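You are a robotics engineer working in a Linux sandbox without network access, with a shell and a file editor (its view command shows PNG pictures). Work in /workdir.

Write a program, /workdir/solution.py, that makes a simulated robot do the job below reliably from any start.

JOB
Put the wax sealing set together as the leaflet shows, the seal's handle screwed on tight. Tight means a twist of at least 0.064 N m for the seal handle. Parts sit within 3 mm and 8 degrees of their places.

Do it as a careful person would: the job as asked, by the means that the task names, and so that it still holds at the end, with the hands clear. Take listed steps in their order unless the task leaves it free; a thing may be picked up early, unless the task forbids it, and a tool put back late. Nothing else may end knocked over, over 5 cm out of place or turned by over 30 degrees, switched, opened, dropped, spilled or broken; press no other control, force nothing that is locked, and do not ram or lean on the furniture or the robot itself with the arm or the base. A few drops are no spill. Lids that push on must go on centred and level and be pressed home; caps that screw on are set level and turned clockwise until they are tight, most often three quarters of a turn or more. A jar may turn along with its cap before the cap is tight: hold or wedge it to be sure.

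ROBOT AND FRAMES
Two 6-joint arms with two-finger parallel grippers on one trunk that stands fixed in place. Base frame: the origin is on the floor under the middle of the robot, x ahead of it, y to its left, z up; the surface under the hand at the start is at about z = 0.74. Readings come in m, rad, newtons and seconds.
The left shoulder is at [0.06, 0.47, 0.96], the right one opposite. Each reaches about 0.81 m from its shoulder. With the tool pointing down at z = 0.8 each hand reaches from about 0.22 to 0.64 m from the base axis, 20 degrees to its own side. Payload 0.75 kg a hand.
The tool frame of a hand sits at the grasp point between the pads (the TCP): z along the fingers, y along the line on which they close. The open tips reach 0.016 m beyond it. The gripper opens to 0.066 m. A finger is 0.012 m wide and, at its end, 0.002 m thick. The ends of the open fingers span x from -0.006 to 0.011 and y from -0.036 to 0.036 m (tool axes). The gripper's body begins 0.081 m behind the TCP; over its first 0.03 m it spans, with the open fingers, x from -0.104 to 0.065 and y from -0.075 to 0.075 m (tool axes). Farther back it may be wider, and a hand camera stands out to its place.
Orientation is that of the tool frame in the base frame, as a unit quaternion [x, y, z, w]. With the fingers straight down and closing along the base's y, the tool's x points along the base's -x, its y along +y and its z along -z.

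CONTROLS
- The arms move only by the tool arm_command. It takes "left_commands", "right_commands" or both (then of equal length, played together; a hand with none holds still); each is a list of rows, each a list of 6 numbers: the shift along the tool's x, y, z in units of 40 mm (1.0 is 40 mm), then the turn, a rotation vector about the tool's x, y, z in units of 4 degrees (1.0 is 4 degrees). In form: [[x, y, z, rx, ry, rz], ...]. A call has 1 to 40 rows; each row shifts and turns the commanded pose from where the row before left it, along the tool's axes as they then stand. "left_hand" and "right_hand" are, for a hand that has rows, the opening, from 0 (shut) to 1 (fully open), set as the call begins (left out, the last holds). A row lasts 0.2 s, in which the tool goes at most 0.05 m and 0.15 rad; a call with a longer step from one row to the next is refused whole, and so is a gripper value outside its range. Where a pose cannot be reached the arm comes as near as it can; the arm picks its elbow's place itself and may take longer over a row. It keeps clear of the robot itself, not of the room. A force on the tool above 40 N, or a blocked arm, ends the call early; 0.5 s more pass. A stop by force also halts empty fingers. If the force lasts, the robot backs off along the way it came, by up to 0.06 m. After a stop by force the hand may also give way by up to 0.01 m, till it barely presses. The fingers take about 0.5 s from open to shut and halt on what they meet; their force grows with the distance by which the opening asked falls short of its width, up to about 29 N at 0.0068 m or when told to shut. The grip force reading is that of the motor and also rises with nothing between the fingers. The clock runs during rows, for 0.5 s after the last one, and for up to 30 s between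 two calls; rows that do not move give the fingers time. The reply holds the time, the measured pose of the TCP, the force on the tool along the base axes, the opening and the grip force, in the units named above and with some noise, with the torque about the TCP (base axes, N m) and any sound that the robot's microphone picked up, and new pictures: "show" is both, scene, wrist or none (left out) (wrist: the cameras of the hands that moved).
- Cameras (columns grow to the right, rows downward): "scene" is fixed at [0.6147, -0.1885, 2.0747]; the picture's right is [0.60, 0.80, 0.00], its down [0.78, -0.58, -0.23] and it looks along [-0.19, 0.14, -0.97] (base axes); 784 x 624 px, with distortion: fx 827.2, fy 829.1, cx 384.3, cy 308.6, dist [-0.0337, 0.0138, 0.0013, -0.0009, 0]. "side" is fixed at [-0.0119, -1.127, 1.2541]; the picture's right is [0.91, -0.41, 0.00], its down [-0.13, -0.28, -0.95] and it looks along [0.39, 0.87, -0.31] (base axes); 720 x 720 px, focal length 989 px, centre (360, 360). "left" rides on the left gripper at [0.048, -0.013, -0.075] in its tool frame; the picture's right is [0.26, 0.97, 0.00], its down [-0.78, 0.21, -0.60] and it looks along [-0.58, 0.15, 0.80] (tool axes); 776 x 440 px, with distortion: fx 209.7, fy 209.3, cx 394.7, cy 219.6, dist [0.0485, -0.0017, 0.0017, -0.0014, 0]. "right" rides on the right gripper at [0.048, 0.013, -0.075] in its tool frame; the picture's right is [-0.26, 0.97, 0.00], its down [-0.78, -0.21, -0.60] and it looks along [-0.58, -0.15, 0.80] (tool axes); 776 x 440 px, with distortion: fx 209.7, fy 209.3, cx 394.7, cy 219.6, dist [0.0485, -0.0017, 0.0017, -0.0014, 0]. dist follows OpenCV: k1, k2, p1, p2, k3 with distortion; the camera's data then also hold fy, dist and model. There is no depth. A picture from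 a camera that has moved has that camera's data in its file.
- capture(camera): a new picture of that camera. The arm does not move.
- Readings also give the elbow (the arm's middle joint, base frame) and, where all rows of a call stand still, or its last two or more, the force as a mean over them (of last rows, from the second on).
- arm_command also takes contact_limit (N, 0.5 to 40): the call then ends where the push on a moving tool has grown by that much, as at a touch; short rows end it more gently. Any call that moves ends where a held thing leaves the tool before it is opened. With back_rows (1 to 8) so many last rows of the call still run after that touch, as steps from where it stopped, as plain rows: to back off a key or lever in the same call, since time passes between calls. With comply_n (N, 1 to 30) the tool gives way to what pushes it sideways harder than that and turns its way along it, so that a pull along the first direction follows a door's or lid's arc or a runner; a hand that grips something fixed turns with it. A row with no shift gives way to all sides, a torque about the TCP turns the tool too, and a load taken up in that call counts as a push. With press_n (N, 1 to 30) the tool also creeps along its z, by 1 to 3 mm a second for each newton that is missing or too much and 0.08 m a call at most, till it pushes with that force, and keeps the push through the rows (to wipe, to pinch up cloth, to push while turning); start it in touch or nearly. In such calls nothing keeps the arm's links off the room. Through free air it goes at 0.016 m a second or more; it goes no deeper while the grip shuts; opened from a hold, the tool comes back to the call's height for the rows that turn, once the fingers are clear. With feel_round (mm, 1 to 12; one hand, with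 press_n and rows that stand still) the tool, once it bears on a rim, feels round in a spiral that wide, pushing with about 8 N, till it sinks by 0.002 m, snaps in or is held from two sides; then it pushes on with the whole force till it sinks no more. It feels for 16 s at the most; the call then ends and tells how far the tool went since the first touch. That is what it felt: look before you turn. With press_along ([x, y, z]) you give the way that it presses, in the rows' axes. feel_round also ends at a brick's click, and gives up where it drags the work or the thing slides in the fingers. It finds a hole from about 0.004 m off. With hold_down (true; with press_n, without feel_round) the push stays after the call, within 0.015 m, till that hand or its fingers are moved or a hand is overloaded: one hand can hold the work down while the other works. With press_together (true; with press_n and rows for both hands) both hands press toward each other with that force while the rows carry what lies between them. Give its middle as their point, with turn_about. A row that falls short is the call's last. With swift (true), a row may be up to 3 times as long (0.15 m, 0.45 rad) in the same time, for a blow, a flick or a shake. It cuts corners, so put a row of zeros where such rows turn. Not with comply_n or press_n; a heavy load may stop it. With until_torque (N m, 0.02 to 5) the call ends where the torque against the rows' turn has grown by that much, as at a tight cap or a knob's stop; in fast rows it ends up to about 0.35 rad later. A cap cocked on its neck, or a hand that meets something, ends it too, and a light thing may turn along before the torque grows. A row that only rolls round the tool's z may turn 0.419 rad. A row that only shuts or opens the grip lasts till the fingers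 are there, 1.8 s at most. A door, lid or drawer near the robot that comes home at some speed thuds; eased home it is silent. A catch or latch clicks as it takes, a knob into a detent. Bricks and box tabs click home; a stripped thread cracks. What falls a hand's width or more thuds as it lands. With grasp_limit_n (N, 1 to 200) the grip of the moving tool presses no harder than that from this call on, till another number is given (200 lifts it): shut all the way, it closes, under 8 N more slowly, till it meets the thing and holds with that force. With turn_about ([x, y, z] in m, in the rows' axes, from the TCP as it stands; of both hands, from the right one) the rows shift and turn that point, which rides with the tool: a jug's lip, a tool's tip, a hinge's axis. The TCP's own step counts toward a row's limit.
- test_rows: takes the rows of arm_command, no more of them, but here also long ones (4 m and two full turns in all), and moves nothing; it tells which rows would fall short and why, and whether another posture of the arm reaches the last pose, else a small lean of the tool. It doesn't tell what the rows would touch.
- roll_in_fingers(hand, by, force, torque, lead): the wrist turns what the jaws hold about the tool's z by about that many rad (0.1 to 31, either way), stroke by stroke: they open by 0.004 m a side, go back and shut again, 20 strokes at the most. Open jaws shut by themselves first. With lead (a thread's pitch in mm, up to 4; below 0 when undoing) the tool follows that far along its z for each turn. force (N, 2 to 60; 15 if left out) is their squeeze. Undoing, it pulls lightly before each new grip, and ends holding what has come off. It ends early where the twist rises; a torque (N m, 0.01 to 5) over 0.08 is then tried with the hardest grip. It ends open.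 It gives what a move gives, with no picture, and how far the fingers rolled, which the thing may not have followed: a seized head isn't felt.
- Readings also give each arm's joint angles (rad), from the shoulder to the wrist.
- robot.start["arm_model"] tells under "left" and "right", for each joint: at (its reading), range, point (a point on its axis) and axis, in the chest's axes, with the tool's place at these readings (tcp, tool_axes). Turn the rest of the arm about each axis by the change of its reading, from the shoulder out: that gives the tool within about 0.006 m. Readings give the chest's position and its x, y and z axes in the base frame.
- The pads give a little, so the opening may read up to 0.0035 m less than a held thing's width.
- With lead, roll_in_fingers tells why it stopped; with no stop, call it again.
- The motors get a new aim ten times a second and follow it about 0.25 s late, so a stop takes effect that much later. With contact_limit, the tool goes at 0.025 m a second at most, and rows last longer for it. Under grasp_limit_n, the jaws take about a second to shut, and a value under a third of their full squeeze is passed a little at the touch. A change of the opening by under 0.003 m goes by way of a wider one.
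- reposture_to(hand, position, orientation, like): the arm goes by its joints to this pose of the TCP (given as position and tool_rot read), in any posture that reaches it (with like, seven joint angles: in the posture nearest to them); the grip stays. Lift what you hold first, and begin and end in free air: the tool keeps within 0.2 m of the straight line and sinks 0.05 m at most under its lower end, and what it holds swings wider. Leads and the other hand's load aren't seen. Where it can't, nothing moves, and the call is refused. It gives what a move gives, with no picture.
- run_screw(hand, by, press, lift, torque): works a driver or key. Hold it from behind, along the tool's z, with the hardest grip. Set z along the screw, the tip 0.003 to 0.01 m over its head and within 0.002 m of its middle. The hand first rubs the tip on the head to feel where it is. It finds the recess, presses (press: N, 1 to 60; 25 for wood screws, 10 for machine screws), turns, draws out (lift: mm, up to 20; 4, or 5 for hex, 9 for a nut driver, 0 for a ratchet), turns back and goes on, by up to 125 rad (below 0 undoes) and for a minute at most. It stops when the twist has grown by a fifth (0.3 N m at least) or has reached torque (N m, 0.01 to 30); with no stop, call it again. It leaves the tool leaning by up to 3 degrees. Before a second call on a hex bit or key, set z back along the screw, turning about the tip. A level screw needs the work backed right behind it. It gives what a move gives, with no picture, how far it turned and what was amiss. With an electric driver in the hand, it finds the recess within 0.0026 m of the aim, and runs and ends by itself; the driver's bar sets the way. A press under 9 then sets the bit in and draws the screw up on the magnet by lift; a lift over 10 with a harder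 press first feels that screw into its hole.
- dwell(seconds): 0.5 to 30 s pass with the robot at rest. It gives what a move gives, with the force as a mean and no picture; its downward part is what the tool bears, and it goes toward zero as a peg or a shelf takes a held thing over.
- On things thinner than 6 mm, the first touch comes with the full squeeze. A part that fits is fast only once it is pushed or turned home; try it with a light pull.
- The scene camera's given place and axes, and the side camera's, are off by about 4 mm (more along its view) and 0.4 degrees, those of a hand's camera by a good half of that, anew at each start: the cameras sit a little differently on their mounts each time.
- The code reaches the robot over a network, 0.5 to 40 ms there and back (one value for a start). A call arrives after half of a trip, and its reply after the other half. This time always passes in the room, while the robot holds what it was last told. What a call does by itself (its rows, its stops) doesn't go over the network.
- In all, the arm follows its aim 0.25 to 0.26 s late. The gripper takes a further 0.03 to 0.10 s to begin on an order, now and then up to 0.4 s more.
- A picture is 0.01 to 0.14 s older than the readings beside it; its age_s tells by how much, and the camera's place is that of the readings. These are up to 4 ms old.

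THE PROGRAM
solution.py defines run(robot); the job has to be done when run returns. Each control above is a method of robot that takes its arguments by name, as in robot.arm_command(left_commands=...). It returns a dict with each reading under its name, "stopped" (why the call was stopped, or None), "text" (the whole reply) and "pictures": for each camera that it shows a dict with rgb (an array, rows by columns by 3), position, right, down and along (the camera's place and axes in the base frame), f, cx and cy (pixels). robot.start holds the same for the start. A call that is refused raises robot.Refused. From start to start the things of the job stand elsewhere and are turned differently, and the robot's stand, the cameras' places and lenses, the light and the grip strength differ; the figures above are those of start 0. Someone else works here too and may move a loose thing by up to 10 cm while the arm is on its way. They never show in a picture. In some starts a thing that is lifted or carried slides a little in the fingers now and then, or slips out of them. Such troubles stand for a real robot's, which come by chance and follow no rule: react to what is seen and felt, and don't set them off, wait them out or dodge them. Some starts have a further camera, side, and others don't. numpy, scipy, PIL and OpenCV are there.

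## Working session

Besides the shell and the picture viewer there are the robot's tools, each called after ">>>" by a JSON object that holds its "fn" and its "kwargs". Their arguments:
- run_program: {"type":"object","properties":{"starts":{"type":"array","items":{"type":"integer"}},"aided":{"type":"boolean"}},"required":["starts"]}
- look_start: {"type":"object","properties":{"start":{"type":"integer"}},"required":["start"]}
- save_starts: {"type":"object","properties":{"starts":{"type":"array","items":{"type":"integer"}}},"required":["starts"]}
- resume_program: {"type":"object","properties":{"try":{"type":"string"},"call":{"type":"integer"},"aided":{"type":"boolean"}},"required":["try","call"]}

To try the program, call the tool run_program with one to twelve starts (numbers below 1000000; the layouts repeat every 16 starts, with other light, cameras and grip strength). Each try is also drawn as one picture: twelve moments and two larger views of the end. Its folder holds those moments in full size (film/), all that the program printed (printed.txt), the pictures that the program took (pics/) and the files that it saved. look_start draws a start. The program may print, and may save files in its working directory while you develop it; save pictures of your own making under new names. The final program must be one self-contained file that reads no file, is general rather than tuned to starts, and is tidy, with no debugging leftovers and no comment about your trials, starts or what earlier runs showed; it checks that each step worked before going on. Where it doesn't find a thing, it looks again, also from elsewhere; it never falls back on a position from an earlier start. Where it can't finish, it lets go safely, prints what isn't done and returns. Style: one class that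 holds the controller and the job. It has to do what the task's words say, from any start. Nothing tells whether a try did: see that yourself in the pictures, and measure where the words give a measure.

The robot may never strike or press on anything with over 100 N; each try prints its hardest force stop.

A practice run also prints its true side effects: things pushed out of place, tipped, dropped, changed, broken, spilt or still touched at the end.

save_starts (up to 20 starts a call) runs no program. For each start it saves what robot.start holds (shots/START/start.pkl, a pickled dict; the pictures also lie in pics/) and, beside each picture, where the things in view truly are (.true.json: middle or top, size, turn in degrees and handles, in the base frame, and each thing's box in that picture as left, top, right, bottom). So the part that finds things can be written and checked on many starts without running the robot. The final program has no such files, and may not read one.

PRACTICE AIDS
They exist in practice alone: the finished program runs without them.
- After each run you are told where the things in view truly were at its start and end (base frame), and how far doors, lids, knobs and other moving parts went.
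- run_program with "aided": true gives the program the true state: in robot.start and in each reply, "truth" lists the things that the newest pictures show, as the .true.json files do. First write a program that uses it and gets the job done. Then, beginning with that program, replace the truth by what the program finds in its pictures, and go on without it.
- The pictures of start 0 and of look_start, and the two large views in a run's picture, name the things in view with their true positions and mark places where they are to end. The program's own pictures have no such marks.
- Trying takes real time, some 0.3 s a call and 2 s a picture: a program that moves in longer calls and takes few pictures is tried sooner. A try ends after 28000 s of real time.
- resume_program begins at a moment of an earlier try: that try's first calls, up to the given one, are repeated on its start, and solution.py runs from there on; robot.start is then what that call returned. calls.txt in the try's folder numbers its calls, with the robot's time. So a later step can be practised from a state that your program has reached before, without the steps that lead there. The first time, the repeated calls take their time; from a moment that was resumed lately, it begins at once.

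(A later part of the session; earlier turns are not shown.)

```bash
cd /workdir; cat src/b_belief.py src/c_move.py
```

```text
BLOCKS = [hand + suffix for hand in SIDES for suffix in (" joints", "", " camera")] + ["scene", *SHAPES]
SLOT = {name: slice(6 * i, 6 * i + 6) for i, name in enumerate(BLOCKS)}
FIT_DOUBT, NO_DOUBT = spread(0.1, 0.1), spread(0, 0)
SHIFTED, SLID, JOLTED = spread((4, 4, 0.3), (0.3, 0.3, 6)), spread((2.5, 0.3, 2.5), (1, 7, 1)), spread(3, 5)
ABSENT, FOUND, PLAIN, FAINT = 0.42, 0.55, 0.75, {"tealight": 0.8}
CLEARANCE, PLAY, RELEASE, STROKE_OPENING = 0.016, 0.019, 0.014, 0.04
AWKWARD = 20.0
FIRM_TWIST, ROLL_FRICTION = 0.14, 0.03


class Assembler:
    """The controller and the job. A step that fails raises RuntimeError, and is tried again."""

    def __init__(self, robot):
        self.robot, self.reply = robot, robot.start
        self.rng = np.random.default_rng(0)
        self.local, self.parent = {}, {}
        self.cov = np.zeros((6 * len(BLOCKS),) * 2)
        self.offset = {hand: np.zeros(6) for hand in SIDES}
        self.joints = {hand: self.read_joints(hand) for hand in SIDES}
        self.aim = {hand: self.joints[hand].copy() for hand in SIDES}
        self.lag = {hand: SAG.copy() for hand in SIDES}
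        self.friction = {hand: FRICTION.copy() for hand in SIDES}
        self.way = {hand: np.zeros(6) for hand in SIDES}
        for hand in SIDES:
            self.suppose(hand, None, pose(), spread(1, 0.2))
            self.suppose(hand + " camera", hand, MOUNTS[hand], spread(2.3, 0.2))
            self.loosen(hand + " joints", np.diag(np.repeat([1.2, 2.8], 3) * DEG) ** 2)
        self.suppose("scene", None, make_view(robot.start["pictures"]["scene"]).given, spread((4, 4, 7), 0.4))
        self.calibrated, self.aligned = set(), set()
        self.lost, self.doubted, self.missed = set(SHAPES), set(), []
        self.turned, self.tight = 0.0, False
        self.clutter, self.ground, self.leaflet = np.zeros((0, 3)), np.zeros((0, 3)), 0.59

    # -------------------------------------------------------------- the belief

    def suppose(self, name, parent, T, doubt):
        """Forgets what was known of a thing and takes it to be at T in its parent's frame."""
        self.local[name], self.parent[name] = T, parent
        self.cov[SLOT[name]] = self.cov[:, SLOT[name]] = 0
        self.loosen(name, doubt)

    def loosen(self, name, doubt):
        self.cov[SLOT[name], SLOT[name]] += doubt

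    def frame(self, name):
        """A thing's pose in the base frame, and how it moves (at the base's origin) with the belief."""
        J = np.zeros((6, len(self.cov)))
        if name is None:
            return pose(), J
        if name in SIDES:
            q = self.joints[name] + self.offset[name]
            outer, J[:, SLOT[name + " joints"]] = forward(name, q)[0], jacobian(name, q, np.zeros(3))
        else:
            outer, J = self.frame(self.parent[name])
        T = outer @ self.local[name]
        J[:, SLOT[name]] = lever(-T[:3, 3]) @ np.kron(np.eye(2), outer[:3, :3])
        return T, J

    def where(self, name):
        return self.frame(name)[0]

    def relative(self, name, other):
        """A thing's pose in another's frame, and how a step of it there follows from the belief."""
        (T, J), (U, K) = self.frame(name), self.frame(other)
        return inv(U) @ T, np.kron(np.eye(2), U[:3, :3].T) @ lever(T[:3, 3]) @ (J - K)

    def attach(self, name, parent):
        """From now on the thing moves with this parent."""
        change = np.eye(len(self.cov))
        self.local[name], change[SLOT[name]] = self.relative(name, parent)
        self.parent[name], self.cov = parent, change @ self.cov @ change.T

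    def correct(self, name, other, found, information):
        """Takes in that a thing is at the pose found in another's frame, with that information."""
        total = np.zeros(len(self.cov))
        for _ in range(3):
            T, J = self.relative(name, other)
            gain = self.cov @ J.T
            doubt = J @ gain + FIT_DOUBT
            change = gain @ np.linalg.solve(doubt, gap(T, found) + J @ total) - total
            total += change
            for hand in SIDES:
                self.offset[hand] += change[SLOT[hand + " joints"]]
            for thing in self.local:
                self.local[thing] = nudge(self.local[thing], change[SLOT[thing]])
        self.cov -= gain @ np.linalg.solve(np.eye(6) + information @ doubt, information) @ gain.T
        self.cov = (self.cov + self.cov.T) / 2

    def read_joints(self, hand):
        return backward(hand, pose(self.reply[hand + "_position"],
                                   Rotation.from_quat(self.reply[hand + "_tool_rot"]).as_matrix()))

    def width(self, hand):
        return self.reply[hand + "_grip_width"]

    def note_joints(self, hand, q):
        """The arm has gone to these readings; the farther it went, the less is known of its errors."""
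        change = np.abs(q - self.joints[hand])
        self.joints[hand] = q
        self.loosen(hand + " joints", np.diag(np.minimum(change, 0.6)) * (0.15 * DEG) ** 2)
        kept = np.exp(-change @ [2, 2, 1, 0.5, 0.5, 0.3])
        self.cov[SLOT[hand]] *= kept
        self.cov[:, SLOT[hand]] *= kept
        self.local[hand] = nudge(pose(), kept * gap(pose(), self.local[hand]))
        self.loosen(hand, (1 - kept ** 2) * spread(1, 0.2) + spread(0.1, 0.02))

    # -------------------------------------------------------------- seeing

    def parts(self):
        return [name for name in SHAPES if name in self.local]

    def edges_of(self, view, name, T=None):
        """The edge rows that the view should show of a thing, where it is believed to be or at T."""
        back = inv(self.where(view.camera))
        others = [(SHAPES[other], back @ self.where(other)) for other in self.parts() if other != name]
        return outline(view, SHAPES[name], back @ (self.where(name) if T is None else T), others)

    def measure(self, view, name, rows, extra=NO_DOUBT):
        """Fits a thing's edge rows to the picture, within the belief's doubt and an extra one of its own."""
        T, J = self.relative(name, view.camera)
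        own = J[:, SLOT[name]]
        fit = locate(view, T, rows, J @ self.cov @ J.T + own @ extra @ own.T, self.rng)
        fit.extra, fit.share = extra, fit.share / FAINT.get(name, 1)
        return fit

    def accept(self, view, name, fit):
        self.loosen(name, fit.extra)
        self.correct(name, view.camera, fit.pose, fit.information)

    def turn_ring(self, view):
        """Only its three small holes tell how the ring is turned, so all turns are tried."""
        T, turns = self.relative("ring", view.camera)[0], np.arange(-60, 60) * DEG
        scores = edge_scores(view, np.array([T @ flat(0, 0, 0, turn) for turn in turns]), RING_HOLES, 1)
        if scores.max() > 1.15 * scores[np.abs(turns) < 2.5 * DEG].max() + 0.01:
            self.local["ring"] = self.local["ring"] @ flat(0, 0, 0, turns[scores.argmax()])

    def take_in(self, view, needed=()):
        """Matches every part that the view shows enough of, the plainest first; gives those found.

        A needed part that fits poorly is sought more widely. A part on the board that does not show is doubted.
        """
        counts = {name: len(self.edges_of(view, name)) for name in self.parts()}
        found = []
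        for name in sorted(counts, key=counts.get, reverse=True):
            if counts[name] < 20 or len(rows := self.edges_of(view, name)) < 20:
                continue
            fit = self.measure(view, name, rows)
            moved = SLID if self.parent[name] in SIDES else SHIFTED
            for extra, below, least in [(NO_DOUBT, PLAIN, FOUND), (moved, 0.9, 0.6), (JOLTED, 0.7, 0.7), (5 * moved, 0.7, PLAIN)]:
                if name in needed and fit.share < below:
                    wider = self.measure(view, name, rows, extra)
                    fit = wider if wider.share > max(fit.share + 0.08, least) else fit
            if fit.share >= (FOUND if name in needed else PLAIN):
                self.accept(view, name, fit)
                if name == "ring" and name in needed:
                    self.turn_ring(view)
                self.doubted.discard(name)
                found.append(name)
            elif fit.share < ABSENT and len(rows) > 50 and self.parent[name] == "board":
                self.doubted.add(name)
        return found

    def find_fingers(self, view, hand):
        """Finds how the camera sits on the hand from the fingers' edges."""
        ends = both_fingers(FINGER_EDGES, self.width(hand)).reshape(-1, 2, 3)
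        rows = np.array([(a + t * (b - a), unit(b - a), 0 * a) for a, b in ends for t in np.linspace(0, 1, 20)])
        fit = self.measure(view, hand, rows)
        if fit.share >= PLAIN:
            self.accept(view, hand, fit)
            self.calibrated.add(hand)

    def capture(self, camera):
        """A new view from the scene camera with the arms masked, or from a hand's with its fingers masked."""
        view = make_view(self.robot.capture(camera=camera)["pictures"][camera])
        view.camera = camera + " camera" * (camera in SIDES)
        if camera in SIDES:
            self.note_joints(camera, backward(camera, view.given @ inv(MOUNTS[camera])))
            if camera not in self.calibrated:
                self.find_fingers(view, camera)
            for finger in apply(inv(self.local[view.camera]), both_fingers(FINGER, self.width(camera))):
                for k in range(len(finger) - 1):
                    mask_hull(view, finger[k:k + 2], 3)
        for hand in SIDES if camera == "scene" else ():
            back, joints = inv(self.where(camera)), forward(hand, self.joints[hand])[1]
            for box in [*HOUSING, *both_fingers(FINGER, self.width(hand))]:
                mask_hull(view, apply(back @ self.where(hand), box), 7)
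            for link in (joints[1:3], joints[2:4], np.array([joints[4], apply(self.where(hand), -0.13 * UP)])):
                mask_hull(view, apply(back, link), 42)
        return view

    def look(self, hand, *needed, wanted=()):
        """Takes a picture with a hand's camera into the belief; it has to show the needed parts."""
        if name := self.held(hand):
            self.loosen(name, spread(0.15, 0.3))
        found = self.take_in(self.capture(hand), {*needed, *wanted})
        if missing := set(needed) - set(found):
            raise self.loss("not where it should be", *missing)
        return found

    def loss(self, trouble, *names):
        """Counts these things as lost, notes where they were missed, and gives the error to raise."""
        self.lost.update(names)
        self.missed += [(name, self.where(name)[:2, 3]) for name in names]
        return RuntimeError(f"{trouble}: {', '.join(sorted(names))}")

    # -------------------------------------------------------------- moving

    def send(self, hand, aims, still=0, **options):
        """Plays joint aims as rows."""
        rows, T = [], forward(hand, self.aim[hand])[0]
        for q in aims:
            U = forward(hand, q)[0]
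            step = gap(T, U)
            count = int(max(norm(step[:3]) / 0.045, norm(step[3:]) / 0.14)) + 1
            for _ in range(count):
                rows.append((np.r_[step[:3] @ T[:3, :3] / 0.04, step[3:] @ T[:3, :3] / (4 * DEG)] / count).tolist())
                T = nudge(T, step / count)
            self.aim[hand] = q
        rows += [[0.0] * 6] * still
        for start in range(0, len(rows), 40):
            self.take_reply(self.robot.arm_command(**{hand + "_commands": rows[start:start + 40]}, **options))
            if why := self.reply["stopped"]:
                self.anchor(hand)
                raise RuntimeError(why)

    def take_reply(self, reply):
        self.reply = reply
        for hand in SIDES:
            self.note_joints(hand, self.read_joints(hand))

    def anchor(self, hand):
        """After a stop the commanded pose is unknown: commands the pose where the arm stands."""
        self.aim[hand] = self.joints[hand] + self.lag[hand]
        T = forward(hand, self.aim[hand])[0]
        self.take_reply(self.robot.reposture_to(hand=hand, position=T[:3, 3].tolist(),
                                                orientation=Rotation.from_matrix(T[:3, :3]).as_quat().tolist()))

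    def follow(self, hand, path, still=0, push=0.0, **options):
        """Goes through these joint readings, leading each joint by its friction, and pushing down by so many newtons.

        Without a push it learns the lag, and the shoulder's friction, from where the arm comes to rest.
        """
        aims, last = [], self.joints[hand]
        for q in path:
            self.way[hand] = np.where(np.abs(q - last) > 2e-4, np.sign(q - last), self.way[hand])
            load = push * jacobian(hand, q, apply(forward(hand, q)[0], TIP))[2]
            aims.append(q + self.lag[hand] + self.friction[hand] * self.way[hand] - load / STIFFNESS)
            last = q
        self.send(hand, aims, still, **options)
        if not push:
            short = 0.8 * (last - self.joints[hand])
            wider = np.clip(self.friction[hand][1] + short[1] * self.way[hand][1] / 2, 0.01, 0.028) - self.friction[hand][1]
            self.friction[hand][1] += wider
            short[1] -= wider * self.way[hand][1]
            self.lag[hand] = np.clip(self.lag[hand] + short, SAG - 0.035, SAG + 0.035)

    def readings_for(self, hand, T):
        """What the joints read when the tool truly is at T."""
        return backward(hand, T @ inv(self.local[hand])) - self.offset[hand]

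    def glide(self, hand, goal, pace=0.015, **options):
        """Takes the tool along a straight line, by pace a row."""
        T = self.where(hand)
        step = gap(T, goal)
        count = int(max(norm(step[:3]), 0.2 * norm(step[3:])) / pace) + 1
        shares = np.arange(1, count + 1) / count
        self.follow(hand, [self.within_reach(hand, nudge(T, step * share)) for share in shares], **options)

    def miss(self, hand, goal, point):
        """The step that takes a point of the tool to where it is with the tool at goal."""
        return gap(self.where(hand) @ pose(point), goal @ pose(point))

    def creep(self, hand, miss, point):
        """One small step by miss at a point of the tool, sparing the shoulder a reversal where it can."""
        weights = 1 / np.array([0.3 * MM] * 2 + [1.5 * MM] + [0.5 * DEG] * 3)
        q = self.joints[hand]
        J = jacobian(hand, q + self.offset[hand], apply(self.where(hand), point)) * weights[:, None]
        for _ in range(2):
            step = np.linalg.solve(J.T @ J + np.eye(6) / 0.02 ** 2, J.T @ (miss * weights))
            J = J * ((step * self.way[hand] > 0) | (np.abs(step) > 0.3 * FRICTION))
        self.follow(hand, [q + step])

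    def settle(self, hand, goal, point=TIP, across=0.6, height=2.0, turn=1.0):
        """Creeps until a point of the tool is within these bounds (mm, degrees) of its place at goal."""
        for _ in range(8):
            miss = self.miss(hand, goal, point)
            if norm(miss[:2]) < across * MM and abs(miss[2]) < height * MM and norm(miss[3:]) < turn * DEG:
                return True
            self.creep(hand, 0.7 * miss, point)
        return False

    def grip(self, hand, width, force=200):
        """Opens or shuts the fingers to a width and gives the width that they come to."""
        self.send(hand, [], 4, grasp_limit_n=force, **{hand + "_hand": float(np.clip(width / JAW, 0, 1))})
        return self.width(hand)

    # -------------------------------------------------------------- keeping clear

    def held(self, hand):
        return next((name for name in self.parts() if self.parent[name] == hand), None)

    def obstacles(self, *without, clutter=True):
        """Points on everything that stands on the table."""
        skins = [apply(self.where(name), SHAPES[name].skin) for name in self.parts()
                 if name not in without and self.parent[name] not in SIDES]
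        return np.concatenate([self.clutter[:None if clutter else 0], *skins])

    def room(self, T, width, obstacles):
        """How far the hand at T keeps from the obstacles, the table and the leaflet, beyond a margin."""
        corners = np.concatenate([both_fingers(FINGER, width).reshape(-1, 3), HOUSING.reshape(-1, 3)])
        points = apply(T, corners)
        behind = (self.leaflet - points[:, 0]) * np.cos(LEAFLET_LEAN) + (points[:, 2] - TABLE) * np.sin(LEAFLET_LEAN)
        room = np.min(np.minimum(points[:, 2] - TABLE, behind - 4 * MM) - 0.06 * norm(corners - TIP))
        near = apply(inv(T), obstacles[norm(obstacles - T[:3, 3]) < 0.2])
        return min(room, np.min(-depth_in_hand(near, width) - 0.06 * norm(near - TIP), initial=1.0))

    def travel(self, hand, goal, width=None):
        """Goes up, over and down to goal, as low as is safe for the hand and what it holds."""
        name, obstacles = self.held(hand), self.obstacles()
        start, wide = self.where(hand), max(self.width(hand), width or 0)

        def clear(q):
            T = forward(hand, q + self.offset[hand])[0]
            room = self.room(T, wide, obstacles)
            if name:
                U = T @ self.local[name]
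                room = min(room, apply(U, SHAPES[name].skin)[:, 2].min() - TABLE - 0.01,
                           -depth_in(SHAPES[name], apply(inv(U), obstacles)).max())
            return room

        ways = []
        for level in min(start[2, 3], goal[2, 3]) + np.arange(0, 0.2, 0.012):
            ends = [self.within_reach(hand, raised(T, max(0, level - T[2, 3]))) for T in (start, goal)]
            count = int(np.max(np.abs(ends[1] - ends[0]) / [0.04, 0.04, 0.08, 0.1, 0.1, 0.13])) + 2
            ways.append((min(map(clear, np.linspace(*ends, 2 * count))), level, ends, count))
            if ways[-1][0] > CLEARANCE:
                break
        _, level, path, count = max(ways, key=lambda way: way[0])
        if level > start[2, 3] + 0.003:
            self.glide(hand, raised(start, level - start[2, 3]))
        opening = {} if width is None else {hand + "_hand": min(width / JAW, 1.0)}
        ease = np.sin(np.linspace(0, np.pi / 2, int(1.3 * count) + 1)[1:]) ** 2
        self.follow(hand, path[0] + ease[:, None] * (path[-1] - path[0]), 1, **opening)
        if level > goal[2, 3] + 0.003:
            self.glide(hand, goal, still=1)

    def within_reach(self, hand, T):
        """The joint readings for T, drawn in toward the shoulder if the arm would be stretched."""
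        out = (T[:3, 3] - HAND * T[:3, 2] - shoulder(hand)) * [1, 1, 0]
        for _ in range(30):
            q = self.readings_for(hand, T)
            if q[2] >= LOW[2] - 0.05:
                break
            T = nudge(T, np.r_[-0.002 * unit(out), 0, 0, 0])
        return q

    def strain(self, hand, T, margin=0.0):
        """How awkward poses are for an arm: very much so within margin of a joint's end, and infinite out of reach."""
        q = self.readings_for(hand, T)
        strain = (np.maximum([0, 0, 1, 0, 0.6, 0] - q, 0) ** 2 @ [0, 0, 3, 0, 3, 0] + q ** 2 @ [0, 0, 0, 0.25, 0, 0.06]
                  + 1.5 * (np.pi - tilt_of(T)) ** 2)
        slack = np.minimum((q - LOW) * [1, 1, 1, 1, 2, 1], 10 * (HIGH - q)).min(-1)
        return np.where(slack < 0, np.inf, strain + AWKWARD * (slack < margin))

    def park(self, hand, ahead=0.26):
        """Takes a hand out of the other's way and out of the scene camera's view of the work."""
        tip = (0.38, 0.3 * SIDES[hand], 0.87) if self.held(hand) else (ahead, (0.72 - ahead) * SIDES[hand], 0.97)
        goal = pointing(tip, (ahead - 0.22) * SIDES[hand], 0)
        if norm(self.where(hand)[:3, 3] - goal[:3, 3]) > 0.06:
            self.travel(hand, goal)

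    def view_from(self, hand, point, distance):
        """Brings a hand's camera to bear on a point about that far beyond the fingertips; gives whether it could."""
        self.park(OTHER[hand])
        obstacles = self.obstacles()
        for away, lean in product(distance + np.array([0, 0.04, 0.08]), np.arange(5, 60, 5) * DEG):
            T = pointing(point, bearing(hand, point), lean) @ pose((-0.02, 0, -away))
            if self.strain(hand, T) < np.inf and self.room(T, JAW, obstacles) > 0.03:
                self.travel(hand, T, None if self.held(hand) else JAW)
                return True
        return False
```

```bash
cd /workdir; sed -n 355,402p src/a_geo.py; cat src/d_find.py
```

```text
        maps={})


def project(view, points):
    """Pixels of points given in the camera's frame."""
    z = np.maximum(points[..., 2], 1e-3)
    x, y = np.clip(points[..., 0] / z, -3, 3), np.clip(points[..., 1] / z, -3, 3)
    k1, k2, p1, p2, k3 = view.dist
    r = x * x + y * y
    gain = 1 + r * (k1 + r * (k2 + r * k3))
    return np.stack([x * gain + 2 * p1 * x * y + p2 * (r + 2 * x * x),
                     y * gain + 2 * p2 * x * y + p1 * (r + 2 * y * y)], -1) * view.focal + view.centre


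def shows(view, pixels):
    index = np.clip(np.rint(pixels), 0, view.size - 1).astype(int)
    return ((pixels > 3) & (pixels < view.size - 4)).all(-1) & (view.masked[index[..., 1], index[..., 0]] == 0)


def mask_hull(view, points, margin):
    hull = cv2.convexHull(np.rint(project(view, points.reshape(-1, 3))).astype(np.int32))
    cv2.fillConvexPoly(view.masked, hull, 1)
    cv2.polylines(view.masked, [hull], True, 1, 2 * margin + 1)


def outline(view, body, T, others=()):
    """The edges that the view shows of a shape at T (camera frame), as rows of point, tangent, outward."""
    eye = inv(T)[:3, 3]
    stride = max(1, round(2.4 * norm(eye - (body.low + body.high) / 2) / view.focal[0] / MM))
    rims = body.rims[::stride]
    one, other = (((eye - rims[:, 0]) * rims[:, k]).sum(1) > 0 for k in (2, 3))
    border = one != other
    edge = border | (one & other & (rims[:, 4, 0] > 0))
    rows = np.stack([rims[:, 0], rims[:, 1], (rims[:, 2] + rims[:, 3]) * border[:, None]], 1)[edge]
    rows = np.concatenate([rows] + [f[::stride] for piece in body.pieces for f in piece.flanks(eye)])
    seen = apply(T, rows[:, 0])
    rows = rows[(seen[:, 2] > 0.02) & shows(view, project(view, seen))]
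    for blocker, U in [(body, T), *others]:
        back = inv(U)
        rows = rows[~hidden_by(blocker, apply(back @ T, rows[:, 0]), back[:3, 3])]
    if len(rows) < 2:
        return rows
    pixels, normals = edge_pixels(view, T, rows)
    a, b = cKDTree(pixels).query_pairs(3.2, output_type="ndarray").T
    aside = np.abs(((pixels[a] - pixels[b]) * normals[a]).sum(1))
    behind = np.abs(((rows[a, 0] - rows[b, 0]) * unit(eye - rows[a, 0])).sum(1))
    twins = (np.abs((normals[a] * normals[b]).sum(1)) > 0.9) & ((aside > 0.6) | (behind > 2 * stride * MM))
    blurred = np.r_[a[twins], b[twins]]

    # -------------------------------------------------------------- finding things

    def riders(self, name):
        return [other for other in self.parts() if self.parent[other] == name]

    def fit_at(self, view, name, T):
        """Fits a thing that rests near T to the picture; None if too little of it would show."""
        back = inv(self.where(view.camera))
        turn, rows = np.kron(np.eye(2), back[:3, :3]), self.edges_of(view, name, T)
        if len(rows) >= 12:
            return locate(view, back @ T, rows, turn @ spread((2, 2, 0.1), (0.1, 0.1, 3)) @ turn.T, self.rng)

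    def rate(self, view, top, name, T):
        """How well a thing at T fits the picture by its edges and its colour, from 0 to 1."""
        fit = self.fit_at(view, name, T)
        if fit is None or fit.share < FOUND:
            return 0.0
        T, look = self.where(view.camera) @ fit.pose, LOOKS[name]
        pixels = np.rint(project(top, apply(inv(top.given) @ T, look.patches))).astype(int)
        column, row = np.clip(pixels, 0, np.array(EXTENT) - 1).T
        patches = apply(T, look.patches)
        if any(depth_in(SHAPES[other], apply(inv(self.where(other)), patches)).max() > -3 * MM
               for other in set(self.parts()) - self.lost - {name}):
            return 0.0
        misses = sum(other == name and norm(at - T[:2, 3]) < 0.015 for other, at in self.missed)
        return fit.share ** 2 * np.sqrt(tinted(top.colours[row, column], look.tint).mean()) * 0.75 ** misses

    def resting_places(self, top, name):
        """Where a thing may lie, on the table, the board or the rack, as odds, parent, pose and doubt."""
        holders = [holder for holder in ("board", "rack") if holder not in self.lost and name in PARTS]
        for rest in LOOKS[name].rests:
            for T in likely_places(top, name, rest):
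                middle, odds = apply(T, LOOKS[name].patches.mean(0)), 1.0
                doubt = spread((2, 2, 0.1), (0.05, 0.05, 3)) + (tilt_of(rest) > DEG) * spread(0.5, 1)
                for holder in holders:
                    body, at = SHAPES[holder], apply(inv(self.where(holder)), middle)
                    if (np.abs(at[:2]) < body.high[:2]).all():
                        eye, height = top.given[:3, 3], body.high[2] - MM
                        T = nudge(T, np.r_[(eye - middle) * height / (eye - middle)[2], 0, 0, 0])
                        doubt, odds = spread(3, 7), 0.55
                if name == "board" and self.riders(name) and T[:3, 0] @ self.where(name)[:3, 0] < 0:
                    T = T @ flat(0, 0, 0, np.pi)
                if middle[0] < self.leaflet or name == "board":
                    yield odds, None, T, doubt

    def spot(self, view, top, name):
        """Seeks a thing anywhere on the table and takes it into the belief; gives whether it is found."""
        holes = [(1.7, "rack", hole, spread(0.4, 0.7)) for hole in RACK_HOLES if name in PILLARS and "rack" not in self.lost]
        if self.parent.get(name) == "board":
            turns = np.arange(0, 360, 4 if name == "spoon" else 360) * DEG
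            holes += [(1.3, "board", self.local[name] @ flat(0, 0, 0, turn), spread(1, 2)) for turn in turns]
        merit = 0.3 if name in self.lost else max(0.3, 1.3 * self.rate(view, top, name, self.where(name)))
        for places in (holes, self.resting_places(top, name)):
            rated = [(odds * self.rate(view, top, name, self.where(parent) @ T), parent, T, doubt)
                     for odds, parent, T, doubt in places]
            score, parent, T, doubt = max(rated, key=lambda place: place[0], default=[0] * 4)
            if score > merit:
                fit = self.fit_at(view, name, self.where(parent) @ T)
                self.suppose(name, parent, T, doubt + (parent is None) * spread((30, 30, 0), (0, 0, 20)))
                if fit and parent is None:
                    self.correct(name, view.camera, fit.pose, fit.information)
                    self.loosen(name, 0.3 * doubt)
                return True
        return False

    def map_table(self, top):
        """Notes the other things on the table, and the table's own extent."""
        points = on_table(*np.meshgrid(*map(np.arange, EXTENT)))
        bare = (tinted(cv2.blur(top.colours, (3, 3)), BARE) > 0.3) & (points[..., 0] < self.leaflet - 0.004)
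        bare = cv2.morphologyEx(np.uint8(bare & (top.masked == 0)), cv2.MORPH_OPEN, np.ones((5, 5)))
        regions = cv2.findContours(bare, cv2.RETR_EXTERNAL, cv2.CHAIN_APPROX_SIMPLE)[0]
        table = cv2.fillConvexPoly(0 * bare, cv2.convexHull(max(regions, key=cv2.contourArea)), 1)
        inside = cv2.distanceTransform(table, cv2.DIST_L2, 3) * GRAIN
        for name in set(self.parts()) - self.lost:
            mask_hull(top, apply(inv(top.given) @ self.where(name), SHAPES[name].skin), 4)
        other = np.uint8((inside > 0.01) & (bare == 0) & (top.masked == 0))
        other = cv2.morphologyEx(other, cv2.MORPH_OPEN, np.ones((5, 5)))
        self.clutter = lifted(points[::3, ::3][other[::3, ::3] > 0], top.given[:3, 3], 0.024)
        self.ground = points[::10, ::10][inside[::10, ::10] > 0.035]

    def review(self, camera):
        """Checks the loose things against a new picture and seeks those that are lost or have moved."""
        view = self.capture(camera)
        seen = self.take_in(view)
        top = overhead(view, self.where(view.camera))
        for name in LOOKS:
            moved = (camera == "scene" and name not in seen and self.parent.get(name, name) is None
                     and len(self.edges_of(view, name)) > 20)
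            if (name in self.lost or moved) and self.spot(view, top, name):
                self.lost.discard(name)
                if name == "board" and camera == "scene" and not len(self.ground):
                    self.leaflet = leaflet_foot(top, self.where(name))
        if camera == "scene" and "board" not in self.lost and not any(map(self.held, SIDES)):
            self.map_table(top)

    def survey(self):
        """Finds the things on the table: with the scene camera, then with the arms elsewhere, then from the hands."""
        for ahead in (0.26, 0.12):
            for hand in SIDES:
                self.park(hand, ahead)
            self.review("scene")
            if not self.lost:
                return
        for hand, y in product(SIDES, (0.05, 0.25)):
            if self.lost and self.view_from(hand, np.array([0.45, y * SIDES[hand], TABLE]), 0.18):
                self.review(hand)
        if self.lost:
            raise RuntimeError("cannot find: " + ", ".join(sorted(self.lost)))

    def align(self, hand):
        """Learns an arm's errors from what its camera shows of the board and the rack."""
        seen = []
        for name, distance in [("board", 0.13), ("rack", 0.1), ("board", 0.18), ("rack", 0.16)]:
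            if len(seen) < 2 and self.view_from(hand, self.where(name)[:3, 3], distance):
                seen += {name} & set(self.look(hand))
        if not seen:
            raise RuntimeError(f"the {hand} hand's camera does not find the board")
        self.aligned.add(hand)
```

```bash
cd /workdir; cat src/e_hand.py src/f_job.py
```

```text
    # -------------------------------------------------------------- taking and putting

    def plan(self, name, start, ends):
        """The easiest hand, grasp and end for taking a part from start (None: as it is held) to one of the ends."""
        kind, obstacles, cramps = PARTS[name], self.obstacles(name), {}
        hands, grasps, widths, costs = SIDES, kind.grasps, kind.widths, kind.costs
        if start is None:
            hands, grasps, widths, costs = [self.parent[name]], inv(self.local[name])[None], [self.width(self.parent[name])], 0

        def cramp(T, width):
            key = (np.round(T, 3) + 0).tobytes(), width
            if key not in cramps:
                room = self.room(T, width, obstacles)
                cramps[key] = np.inf if room < -2.5 * MM else max(0, 1 - room / (2 * MM)) ** 2
            return cramps[key]

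        best = SimpleNamespace(cost=np.inf)
        for hand in hands:
            strains = costs + self.strain(hand, ends[:, None] @ grasps, 0.06 * (start is not None))
            if start is not None:
                strains = strains + self.strain(hand, start @ grasps, 0.06)
            for end, k in zip(*np.unravel_index(np.argsort(strains, None), strains.shape)):
                cost = strains[end, k]
                if cost >= best.cost:
                    break
                if start is not None:
                    cost += cramp(start @ grasps[k], widths[k] + PLAY)
                if cost < best.cost:
                    cost += cramp(ends[end] @ grasps[k], widths[k] + RELEASE)
                if cost < best.cost:
                    best = SimpleNamespace(cost=cost, hand=hand, grasp=grasps[k], width=widths[k], end=end)
        return best

    def plan_stopover(self, name, start):
        """The easiest plan by way of a place on the bare table, where the part is set down and taken anew."""
        look, turns = LOOKS[name], inv(PARTS[name].seats[0]) @ PARTS[name].seats
        others, ground = cKDTree(self.obstacles(name)[:, :2]), cKDTree(self.ground[:, :2])
        middle = self.ground[np.abs(self.ground[:, 1]) < 0.25]
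        best, tried = SimpleNamespace(cost=np.inf), 0
        for point in self.rng.permutation(np.repeat(middle, 4, 0)):
            place = flat(*point, self.rng.uniform(0, 2 * np.pi)) @ look.rests[0]
            skin = apply(place, SHAPES[name].skin)[:, :2]
            if tried < 30 + 150 / len(turns) and others.query(skin)[0].min() > 0.012 and ground.query(skin)[0].max() < 0.025:
                tried += 1
                plan = self.plan(name, start, place @ turns)
                if plan.cost < best.cost:
                    plan.place = place @ turns[plan.end]
                    onward = self.plan(name, place, self.where("board") @ PARTS[name].seats).cost
                    plan.cost += onward if start is not None else min(onward, 50)
                    best = min(best, plan, key=lambda plan: plan.cost)
        return best

    def holds(self, hand, name):
        return self.width(hand) > 0.5 * MM and np.abs(self.width(hand) + MM - PARTS[name].widths).min() < 0.005

    def take(self, name, plan):
        """Picks a part up, and checks by the fingers' width and a picture that the hand has it.

        Gives False, with the hand still clear, if a closer look shows that the plan does not fit.
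        """
        hand, grasp, planned = plan.hand, plan.grasp, self.where(name) @ plan.grasp

        def goal(height=0.0):
            return raised(self.where(name) @ grasp, height)

        over = apply(self.where(name), SHAPES[name].skin)[:, 2].max() - apply(goal(), TIP)[2]
        self.park(OTHER[hand])
        self.travel(hand, goal(over + 0.03), JAW)
        self.loosen(name, spread((0.5, 0.5, 0), (0, 0, 1)))
        self.look(hand, name)
        if norm(gap(planned, goal()) * [1, 1, 1, 0.06, 0.06, 0.06]) > 0.012:
            return False
        self.glide(hand, goal(over + 0.008), still=1, **{hand + "_hand": min((plan.width + PLAY) / JAW, 1.0)})
        self.look(hand, name)
        self.glide(hand, goal(0.004), 0.006)
        self.look(hand)
        self.settle(hand, goal(), across=0.8, height=1.3)
        holder = self.parent[name]
        self.attach(name, hand)
        if holder:
            self.loosen(holder, spread((2, 2, 0), (0, 0, 1.5)))
        self.grip(hand, 0)
        self.local[name][1, 3] -= apply(self.local[name] @ grasp, TIP)[1]
        self.loosen(name, spread(1, 2.5))
        if not self.holds(hand, name):
            raise self.loss("missed by the fingers", name)
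        self.glide(hand, raised(self.where(hand), 0.02), 0.006)
        self.look(hand, name)
        return True

    def offset_under(self, name):
        """Half of how far the tops of the parts that this one fits onto stand off their places on the board."""
        tops = [apply(self.local[other], SHAPES[other].high * UP) - PARTS[other].seats[0, :3, 3]
                for other in UNDER.get(name, ())]
        return np.mean(tops or [0 * UP], 0) * [0.5, 0.5, 0]

    def sink(self, hand, goal, point, entry, across):
        """Lowers a held part in small steps, only while it is in line, until it is down or something bears it."""
        owed, free = 0.0, (self.lag[hand].copy(), self.friction[hand].copy())
        for _ in range(26):
            miss = self.miss(hand, goal, point)
            height = -miss[2]
            if height < -0.7 * MM:
                break
            lined = norm(miss[:2]) < across * MM or height < entry - 1.5 * MM
            miss = 0.7 * miss
            miss[2] = -2.2 * MM if lined else min(0, entry + 2 * MM - height)
            self.creep(hand, miss, point)
            went = height + self.miss(hand, goal, point)[2]
            owed = max(0, owed - miss[2] - went) * (1 if went < MM and height - went < entry + 2 * MM else 0.5)
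            if owed < 2 * MM:
                free = self.lag[hand].copy(), self.friction[hand].copy()
            if owed > 9 * MM or (went < 0.3 * MM and owed > 3 * MM and self.reply[hand + "_contact_force"][2] > 7):
                break
        self.lag[hand], self.friction[hand] = free

    def put(self, name, parent, seat):
        """Sets the held part on a seat in the parent's frame, trying again where it catches, and lets go."""
        hand, needed = self.parent[name], [name, parent] if parent else []
        entry, across = (PARTS[name].entry, 0.6) if parent else (0.0, 3)
        aside = 0 * UP

        def goal(height=0.0):
            shift = aside + self.offset_under(name) if parent else aside
            return raised(self.where(parent) @ pose(shift) @ seat, height) @ inv(self.local[name])

        self.park(OTHER[hand])
        self.travel(hand, goal(entry + 0.018))
        self.loosen(name, spread(0.5, 1.5))
        self.look(hand, *needed, wanted=[name])
        for aside in np.r_[np.zeros((2, 3)), circle(0.8 * MM, 0, 4)]:
            self.glide(hand, goal(entry + 0.008), 0.005)
            self.look(hand, *needed, wanted=[name])
            self.settle(hand, goal(entry + 0.003), self.local[name][:3, 3], across)
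            self.look(hand, *needed, wanted=[name])
            self.sink(hand, goal(), self.local[name][:3, 3], entry, across)
            self.loosen(name, spread(0.5, 1))
            self.look(hand, *needed, wanted=[name])
            if not parent or -self.miss(hand, goal(), self.local[name][:3, 3])[2] < max(2.1 * MM, entry / 2.5):
                break
            self.loosen(name, spread(0.3, 0.7))
        self.let_go(name, parent)

    def let_go(self, name, parent):
        """Releases a part, lifts the hand off it and looks how it has come to rest."""
        hand = self.parent[name]
        self.follow(hand, [self.joints[hand]])
        self.attach(name, parent)
        self.grip(hand, self.width(hand) + RELEASE)
        self.loosen(name, spread(1, 2))
        self.lift_clear(hand, name)
        self.look(hand, name)

    def lift_clear(self, hand, name):
        top = apply(self.where(name), SHAPES[name].skin)[:, 2].max()
        self.lag[hand] = SAG.copy()
        self.glide(hand, raised(self.where(hand), max(0.02, top + 0.015 - apply(self.where(hand), TIP)[2])), 0.008, still=1)

    def set_down(self, name):
        """Puts a held part on the bare table."""
        plan = self.plan_stopover(name, None)
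        if plan.cost == np.inf:
            raise RuntimeError(f"there is no place to set the {name} down")
        self.put(name, None, plan.place)

    # -------------------------------------------------------------- screwing

    def plan_strokes(self):
        """The hand, its grasp and its azimuths, in clockwise order, for the widest stroke about the handle."""
        at, obstacles, options = self.where("handle")[:3, 3], self.obstacles("handle"), []
        for hand, lean in product(SIDES, np.arange(0, 56, 5) * DEG):
            grasp = pointing(KNOB, 0, lean) @ pose(TIP - PAD)
            azimuths = bearing(hand, at) + np.arange(90, -91, -5) * DEG
            poses = np.array([flat(*at, azimuth) @ grasp for azimuth in azimuths])
            free = (self.strain(hand, poses, 0.17) < AWKWARD) & [self.room(T, STROKE_OPENING, obstacles) > 0 for T in poses]
            for run in np.split(azimuths[free], np.flatnonzero(np.diff(np.flatnonzero(free)) > 1) + 1):
                options.append((len(run) * (np.cos(lean) - 0.3), hand, grasp, run))
        _, hand, grasp, azimuths = max(options, key=lambda option: option[0])
        if len(azimuths) < 7:
            raise RuntimeError("no hand can turn the handle")
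        return hand, grasp, azimuths

    def stroke(self, hand, steps, stride):
        """Grips the handle and turns it clockwise by steps of 5 degrees, pressing down; gives whether it gets firm."""
        start, axis = self.where(hand), pose(self.where("handle")[:3, 3])
        self.grip(hand, 0)
        if not self.holds(hand, "handle"):
            raise RuntimeError("the fingers have missed the handle")
        made, twist = 0, 0.0
        while made < steps and twist < FIRM_TWIST:
            turns = range(made + 1, min(steps, made + (stride if twist < FIRM_TWIST / 2 else 1)) + 1)
            goals = np.array([axis @ flat(0, 0, 0, -5 * DEG * k) @ inv(axis) @ start for k in turns])
            self.follow(hand, self.readings_for(hand, goals), push=6)
            made, T = turns[-1], self.where(hand)
            twist = -forward(hand, self.joints[hand])[0][:3, 2] @ self.reply[hand + "_ft_torque"] - ROLL_FRICTION
            if twist < FIRM_TWIST / 2:
                miss = self.miss(hand, goals[-1], PAD) * [1, 1, 0, 1, 1, 1]
                self.lag[hand] += 0.6 * np.linalg.solve(jacobian(hand, self.joints[hand], apply(T, PAD)), miss)
        self.turned += 5 * DEG * made
        self.grip(hand, STROKE_OPENING)
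        return twist >= FIRM_TWIST

    def screw(self):
        """Turns the handle down stroke by stroke, until two strokes in a row find it firm on the head."""
        hand, grasp, azimuths = self.plan_strokes()
        firm = 0

        def goal(azimuth):
            return flat(*self.where("handle")[:3, 3], azimuth) @ grasp

        self.park(OTHER[hand])
        self.travel(hand, raised(goal(azimuths[0]), 0.04), STROKE_OPENING)
        self.look(hand, "handle", "board")
        self.glide(hand, raised(goal(azimuths[0]), 0.003), 0.006)
        self.look(hand, "handle", "board")
        ahead = azimuths
        while not self.tight:
            if not self.seated("handle") or not self.seated("head"):
                raise RuntimeError("the seal has left its place")
            if firm > 3 or self.turned > 14 * np.pi:
                raise RuntimeError("the handle does not screw down")
            self.settle(hand, goal(ahead[0]), PAD, across=1, height=3, turn=2)
            board, low = self.where("board"), self.local["handle"][2, 3] < HANDLE_HOME + 1.9 * MM
            firm = firm + 1 if self.stroke(hand, len(ahead) - 1, 1 if firm else 2 if low else 3) else 0
            self.loosen("handle", spread((0.4, 0.4, 0.7), 0.5))
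            self.loosen("board", spread((1.5, 1.5, 0), (0, 0, 3)))
            ahead = azimuths[len(azimuths) // 3:][:9] if firm else azimuths
            now = np.argmin([norm(gap(self.where(hand), goal(azimuth))[3:]) for azimuth in azimuths])
            back = np.linspace(azimuths[now], ahead[0], int(abs(ahead[0] - azimuths[now]) / (10 * DEG)) + 2)
            self.follow(hand, [self.readings_for(hand, goal(azimuth)) for azimuth in back], 1)
            self.look(hand, "handle", "board")
            firm += wrap(yaw_of(board) - yaw_of(self.where("board"))) > 5 * DEG
            self.tight = firm >= 2 and (self.local["handle"][2, 3] < HANDLE_HOME + 1.9 * MM or self.turned > 7 * np.pi)
        self.lift_clear(hand, "handle")
        self.doubted = set(PARTS)

    # -------------------------------------------------------------- the job

    def seated(self, name):
        """Whether a part is believed to sit in its place on the board."""
        if name in self.lost or self.parent[name] != "board":
            return False
        kind = PARTS[name]
        off = inv(kind.seats[0]) @ self.local[name]
        lowest = HANDLE_HOME - kind.seats[0, 2, 3] if name == "handle" else 0
        return (norm(off[:2, 3]) < 3.2 * MM and lowest - 3 * MM < off[2, 3] < 2.4 * MM and tilt_of(off) < 4 * DEG
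                and (kind.turns < 20 * DEG or abs(wrap(yaw_of(off), kind.turns)) < 6 * DEG))

    def undone(self):
        """The parts that are not in their places, in the leaflet's order; the farthest pillar goes first."""
        if "board" not in self.local:
            return list(PARTS)
        board = self.where("board")
        pillars = sorted(PILLARS, key=lambda name: -(board @ PARTS[name].seats[0])[0, 3])
        return [name for name in ("tealight", *pillars, "ring", "spoon", "head", "handle") if not self.seated(name)]

    def fit(self, name):
        """Brings a part to its place on the board, or a stage nearer where no hand can do that in one go."""
        seats = PARTS[name].seats
        if self.parent[name] not in SIDES:
            plan = self.plan(name, self.where(name), self.where("board") @ seats)
            if plan.cost > 2.5 and (stopover := self.plan_stopover(name, self.where(name))).cost + 0.5 < plan.cost:
                if self.take(name, stopover):
                    self.put(name, None, stopover.place)
                return
            if plan.cost == np.inf:
                raise self.loss("out of the hands' reach", name)
            if not self.take(name, plan):
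                return
        plan = self.plan(name, None, self.where("board") @ seats)
        if plan.cost == np.inf or self.fumbles.pop(name, 0) >= 2:
            return self.set_down(name)
        self.put(name, "board", seats[plan.end])
        if name == "handle":
            self.turned, self.tight = 0.0, False
        elif self.seated(name):
            self.suppose(name, "board", flat(*seats[0, :3, 3], yaw_of(self.local[name])), spread((0.4, 0.4, 0.15), 0.7))

    def inspect(self):
        """Looks the work over, from both sides if need be; a part that plainly is not in its place counts as lost."""
        unseen = {name for name in self.doubted if self.seated(name)}
        for name in unseen:
            self.loosen(name, spread((0.5, 0.5, 0.1), 1))
        self.doubted = set()
        for hand in SIDES:
            if unseen and self.view_from(hand, raised(self.where("board"), 0.03)[:3, 3], 0.09):
                unseen -= set(self.look(hand, "board", wanted=unseen))
        self.lost |= unseen & self.doubted
        self.doubted = set()

    def recover(self):
        """After a failed step: frees the hands of what they do not really hold, lifts them, and looks anew."""
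        for hand in SIDES:
            self.lag[hand] = SAG.copy()
            if (name := self.held(hand)) and not self.holds(hand, name):
                self.attach(name, None)
                self.lost.add(name)
            elif name:
                self.lost.discard(name)
            if not self.held(hand) and self.width(hand) < JAW - RELEASE:
                self.grip(hand, self.width(hand) + RELEASE)
            if (height := TABLE + 0.11 - apply(self.where(hand), TIP)[2]) > 0:
                self.glide(hand, raised(self.where(hand), height), 0.01)
        self.survey()

    def advance(self):
        """Does the next thing that the job needs."""
        undone = self.undone()
        if self.lost:
            self.survey()
        elif hands := [hand for hand in SIDES if hand not in self.aligned]:
            self.align(hands[0])
        elif spare := [name for name in map(self.held, SIDES) if name and name not in undone[:1]]:
            self.set_down(spare[0])
        elif self.doubted and not any(map(self.held, SIDES)):
            self.inspect()
        elif undone:
            self.fit(undone[0])
        else:
            self.screw()

    def run(self):
        failed, troubles = False, []
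        for _ in range(60):
            done = self.tight and not (failed or self.lost or self.doubted or self.undone())
            if done or len(troubles) > 12 or troubles[-4:] == troubles[-1:] * 4 != []:
                break
            try:
                self.recover() if failed else self.advance()
                failed = False
            except (RuntimeError, self.robot.Refused) as trouble:
                print("Step failed:", trouble)
                failed, troubles = True, troubles + [str(trouble)]
        self.finish()

    def finish(self):
        """Lets go of what is still held, takes the hands away and tells what is not done."""
        for hand in SIDES:
            try:
                if name := self.held(hand):
                    self.set_down(name)
                self.park(hand)
            except (RuntimeError, self.robot.Refused) as trouble:
                print(f"The {hand} hand could not withdraw:", trouble)
        undone = self.undone() + ["tightening the handle"] * (not self.tight)
        print("Not done: " + ", ".join(undone) if undone else "The set is together and the handle is tight.")


def run(robot):
    Assembler(robot).run()
```

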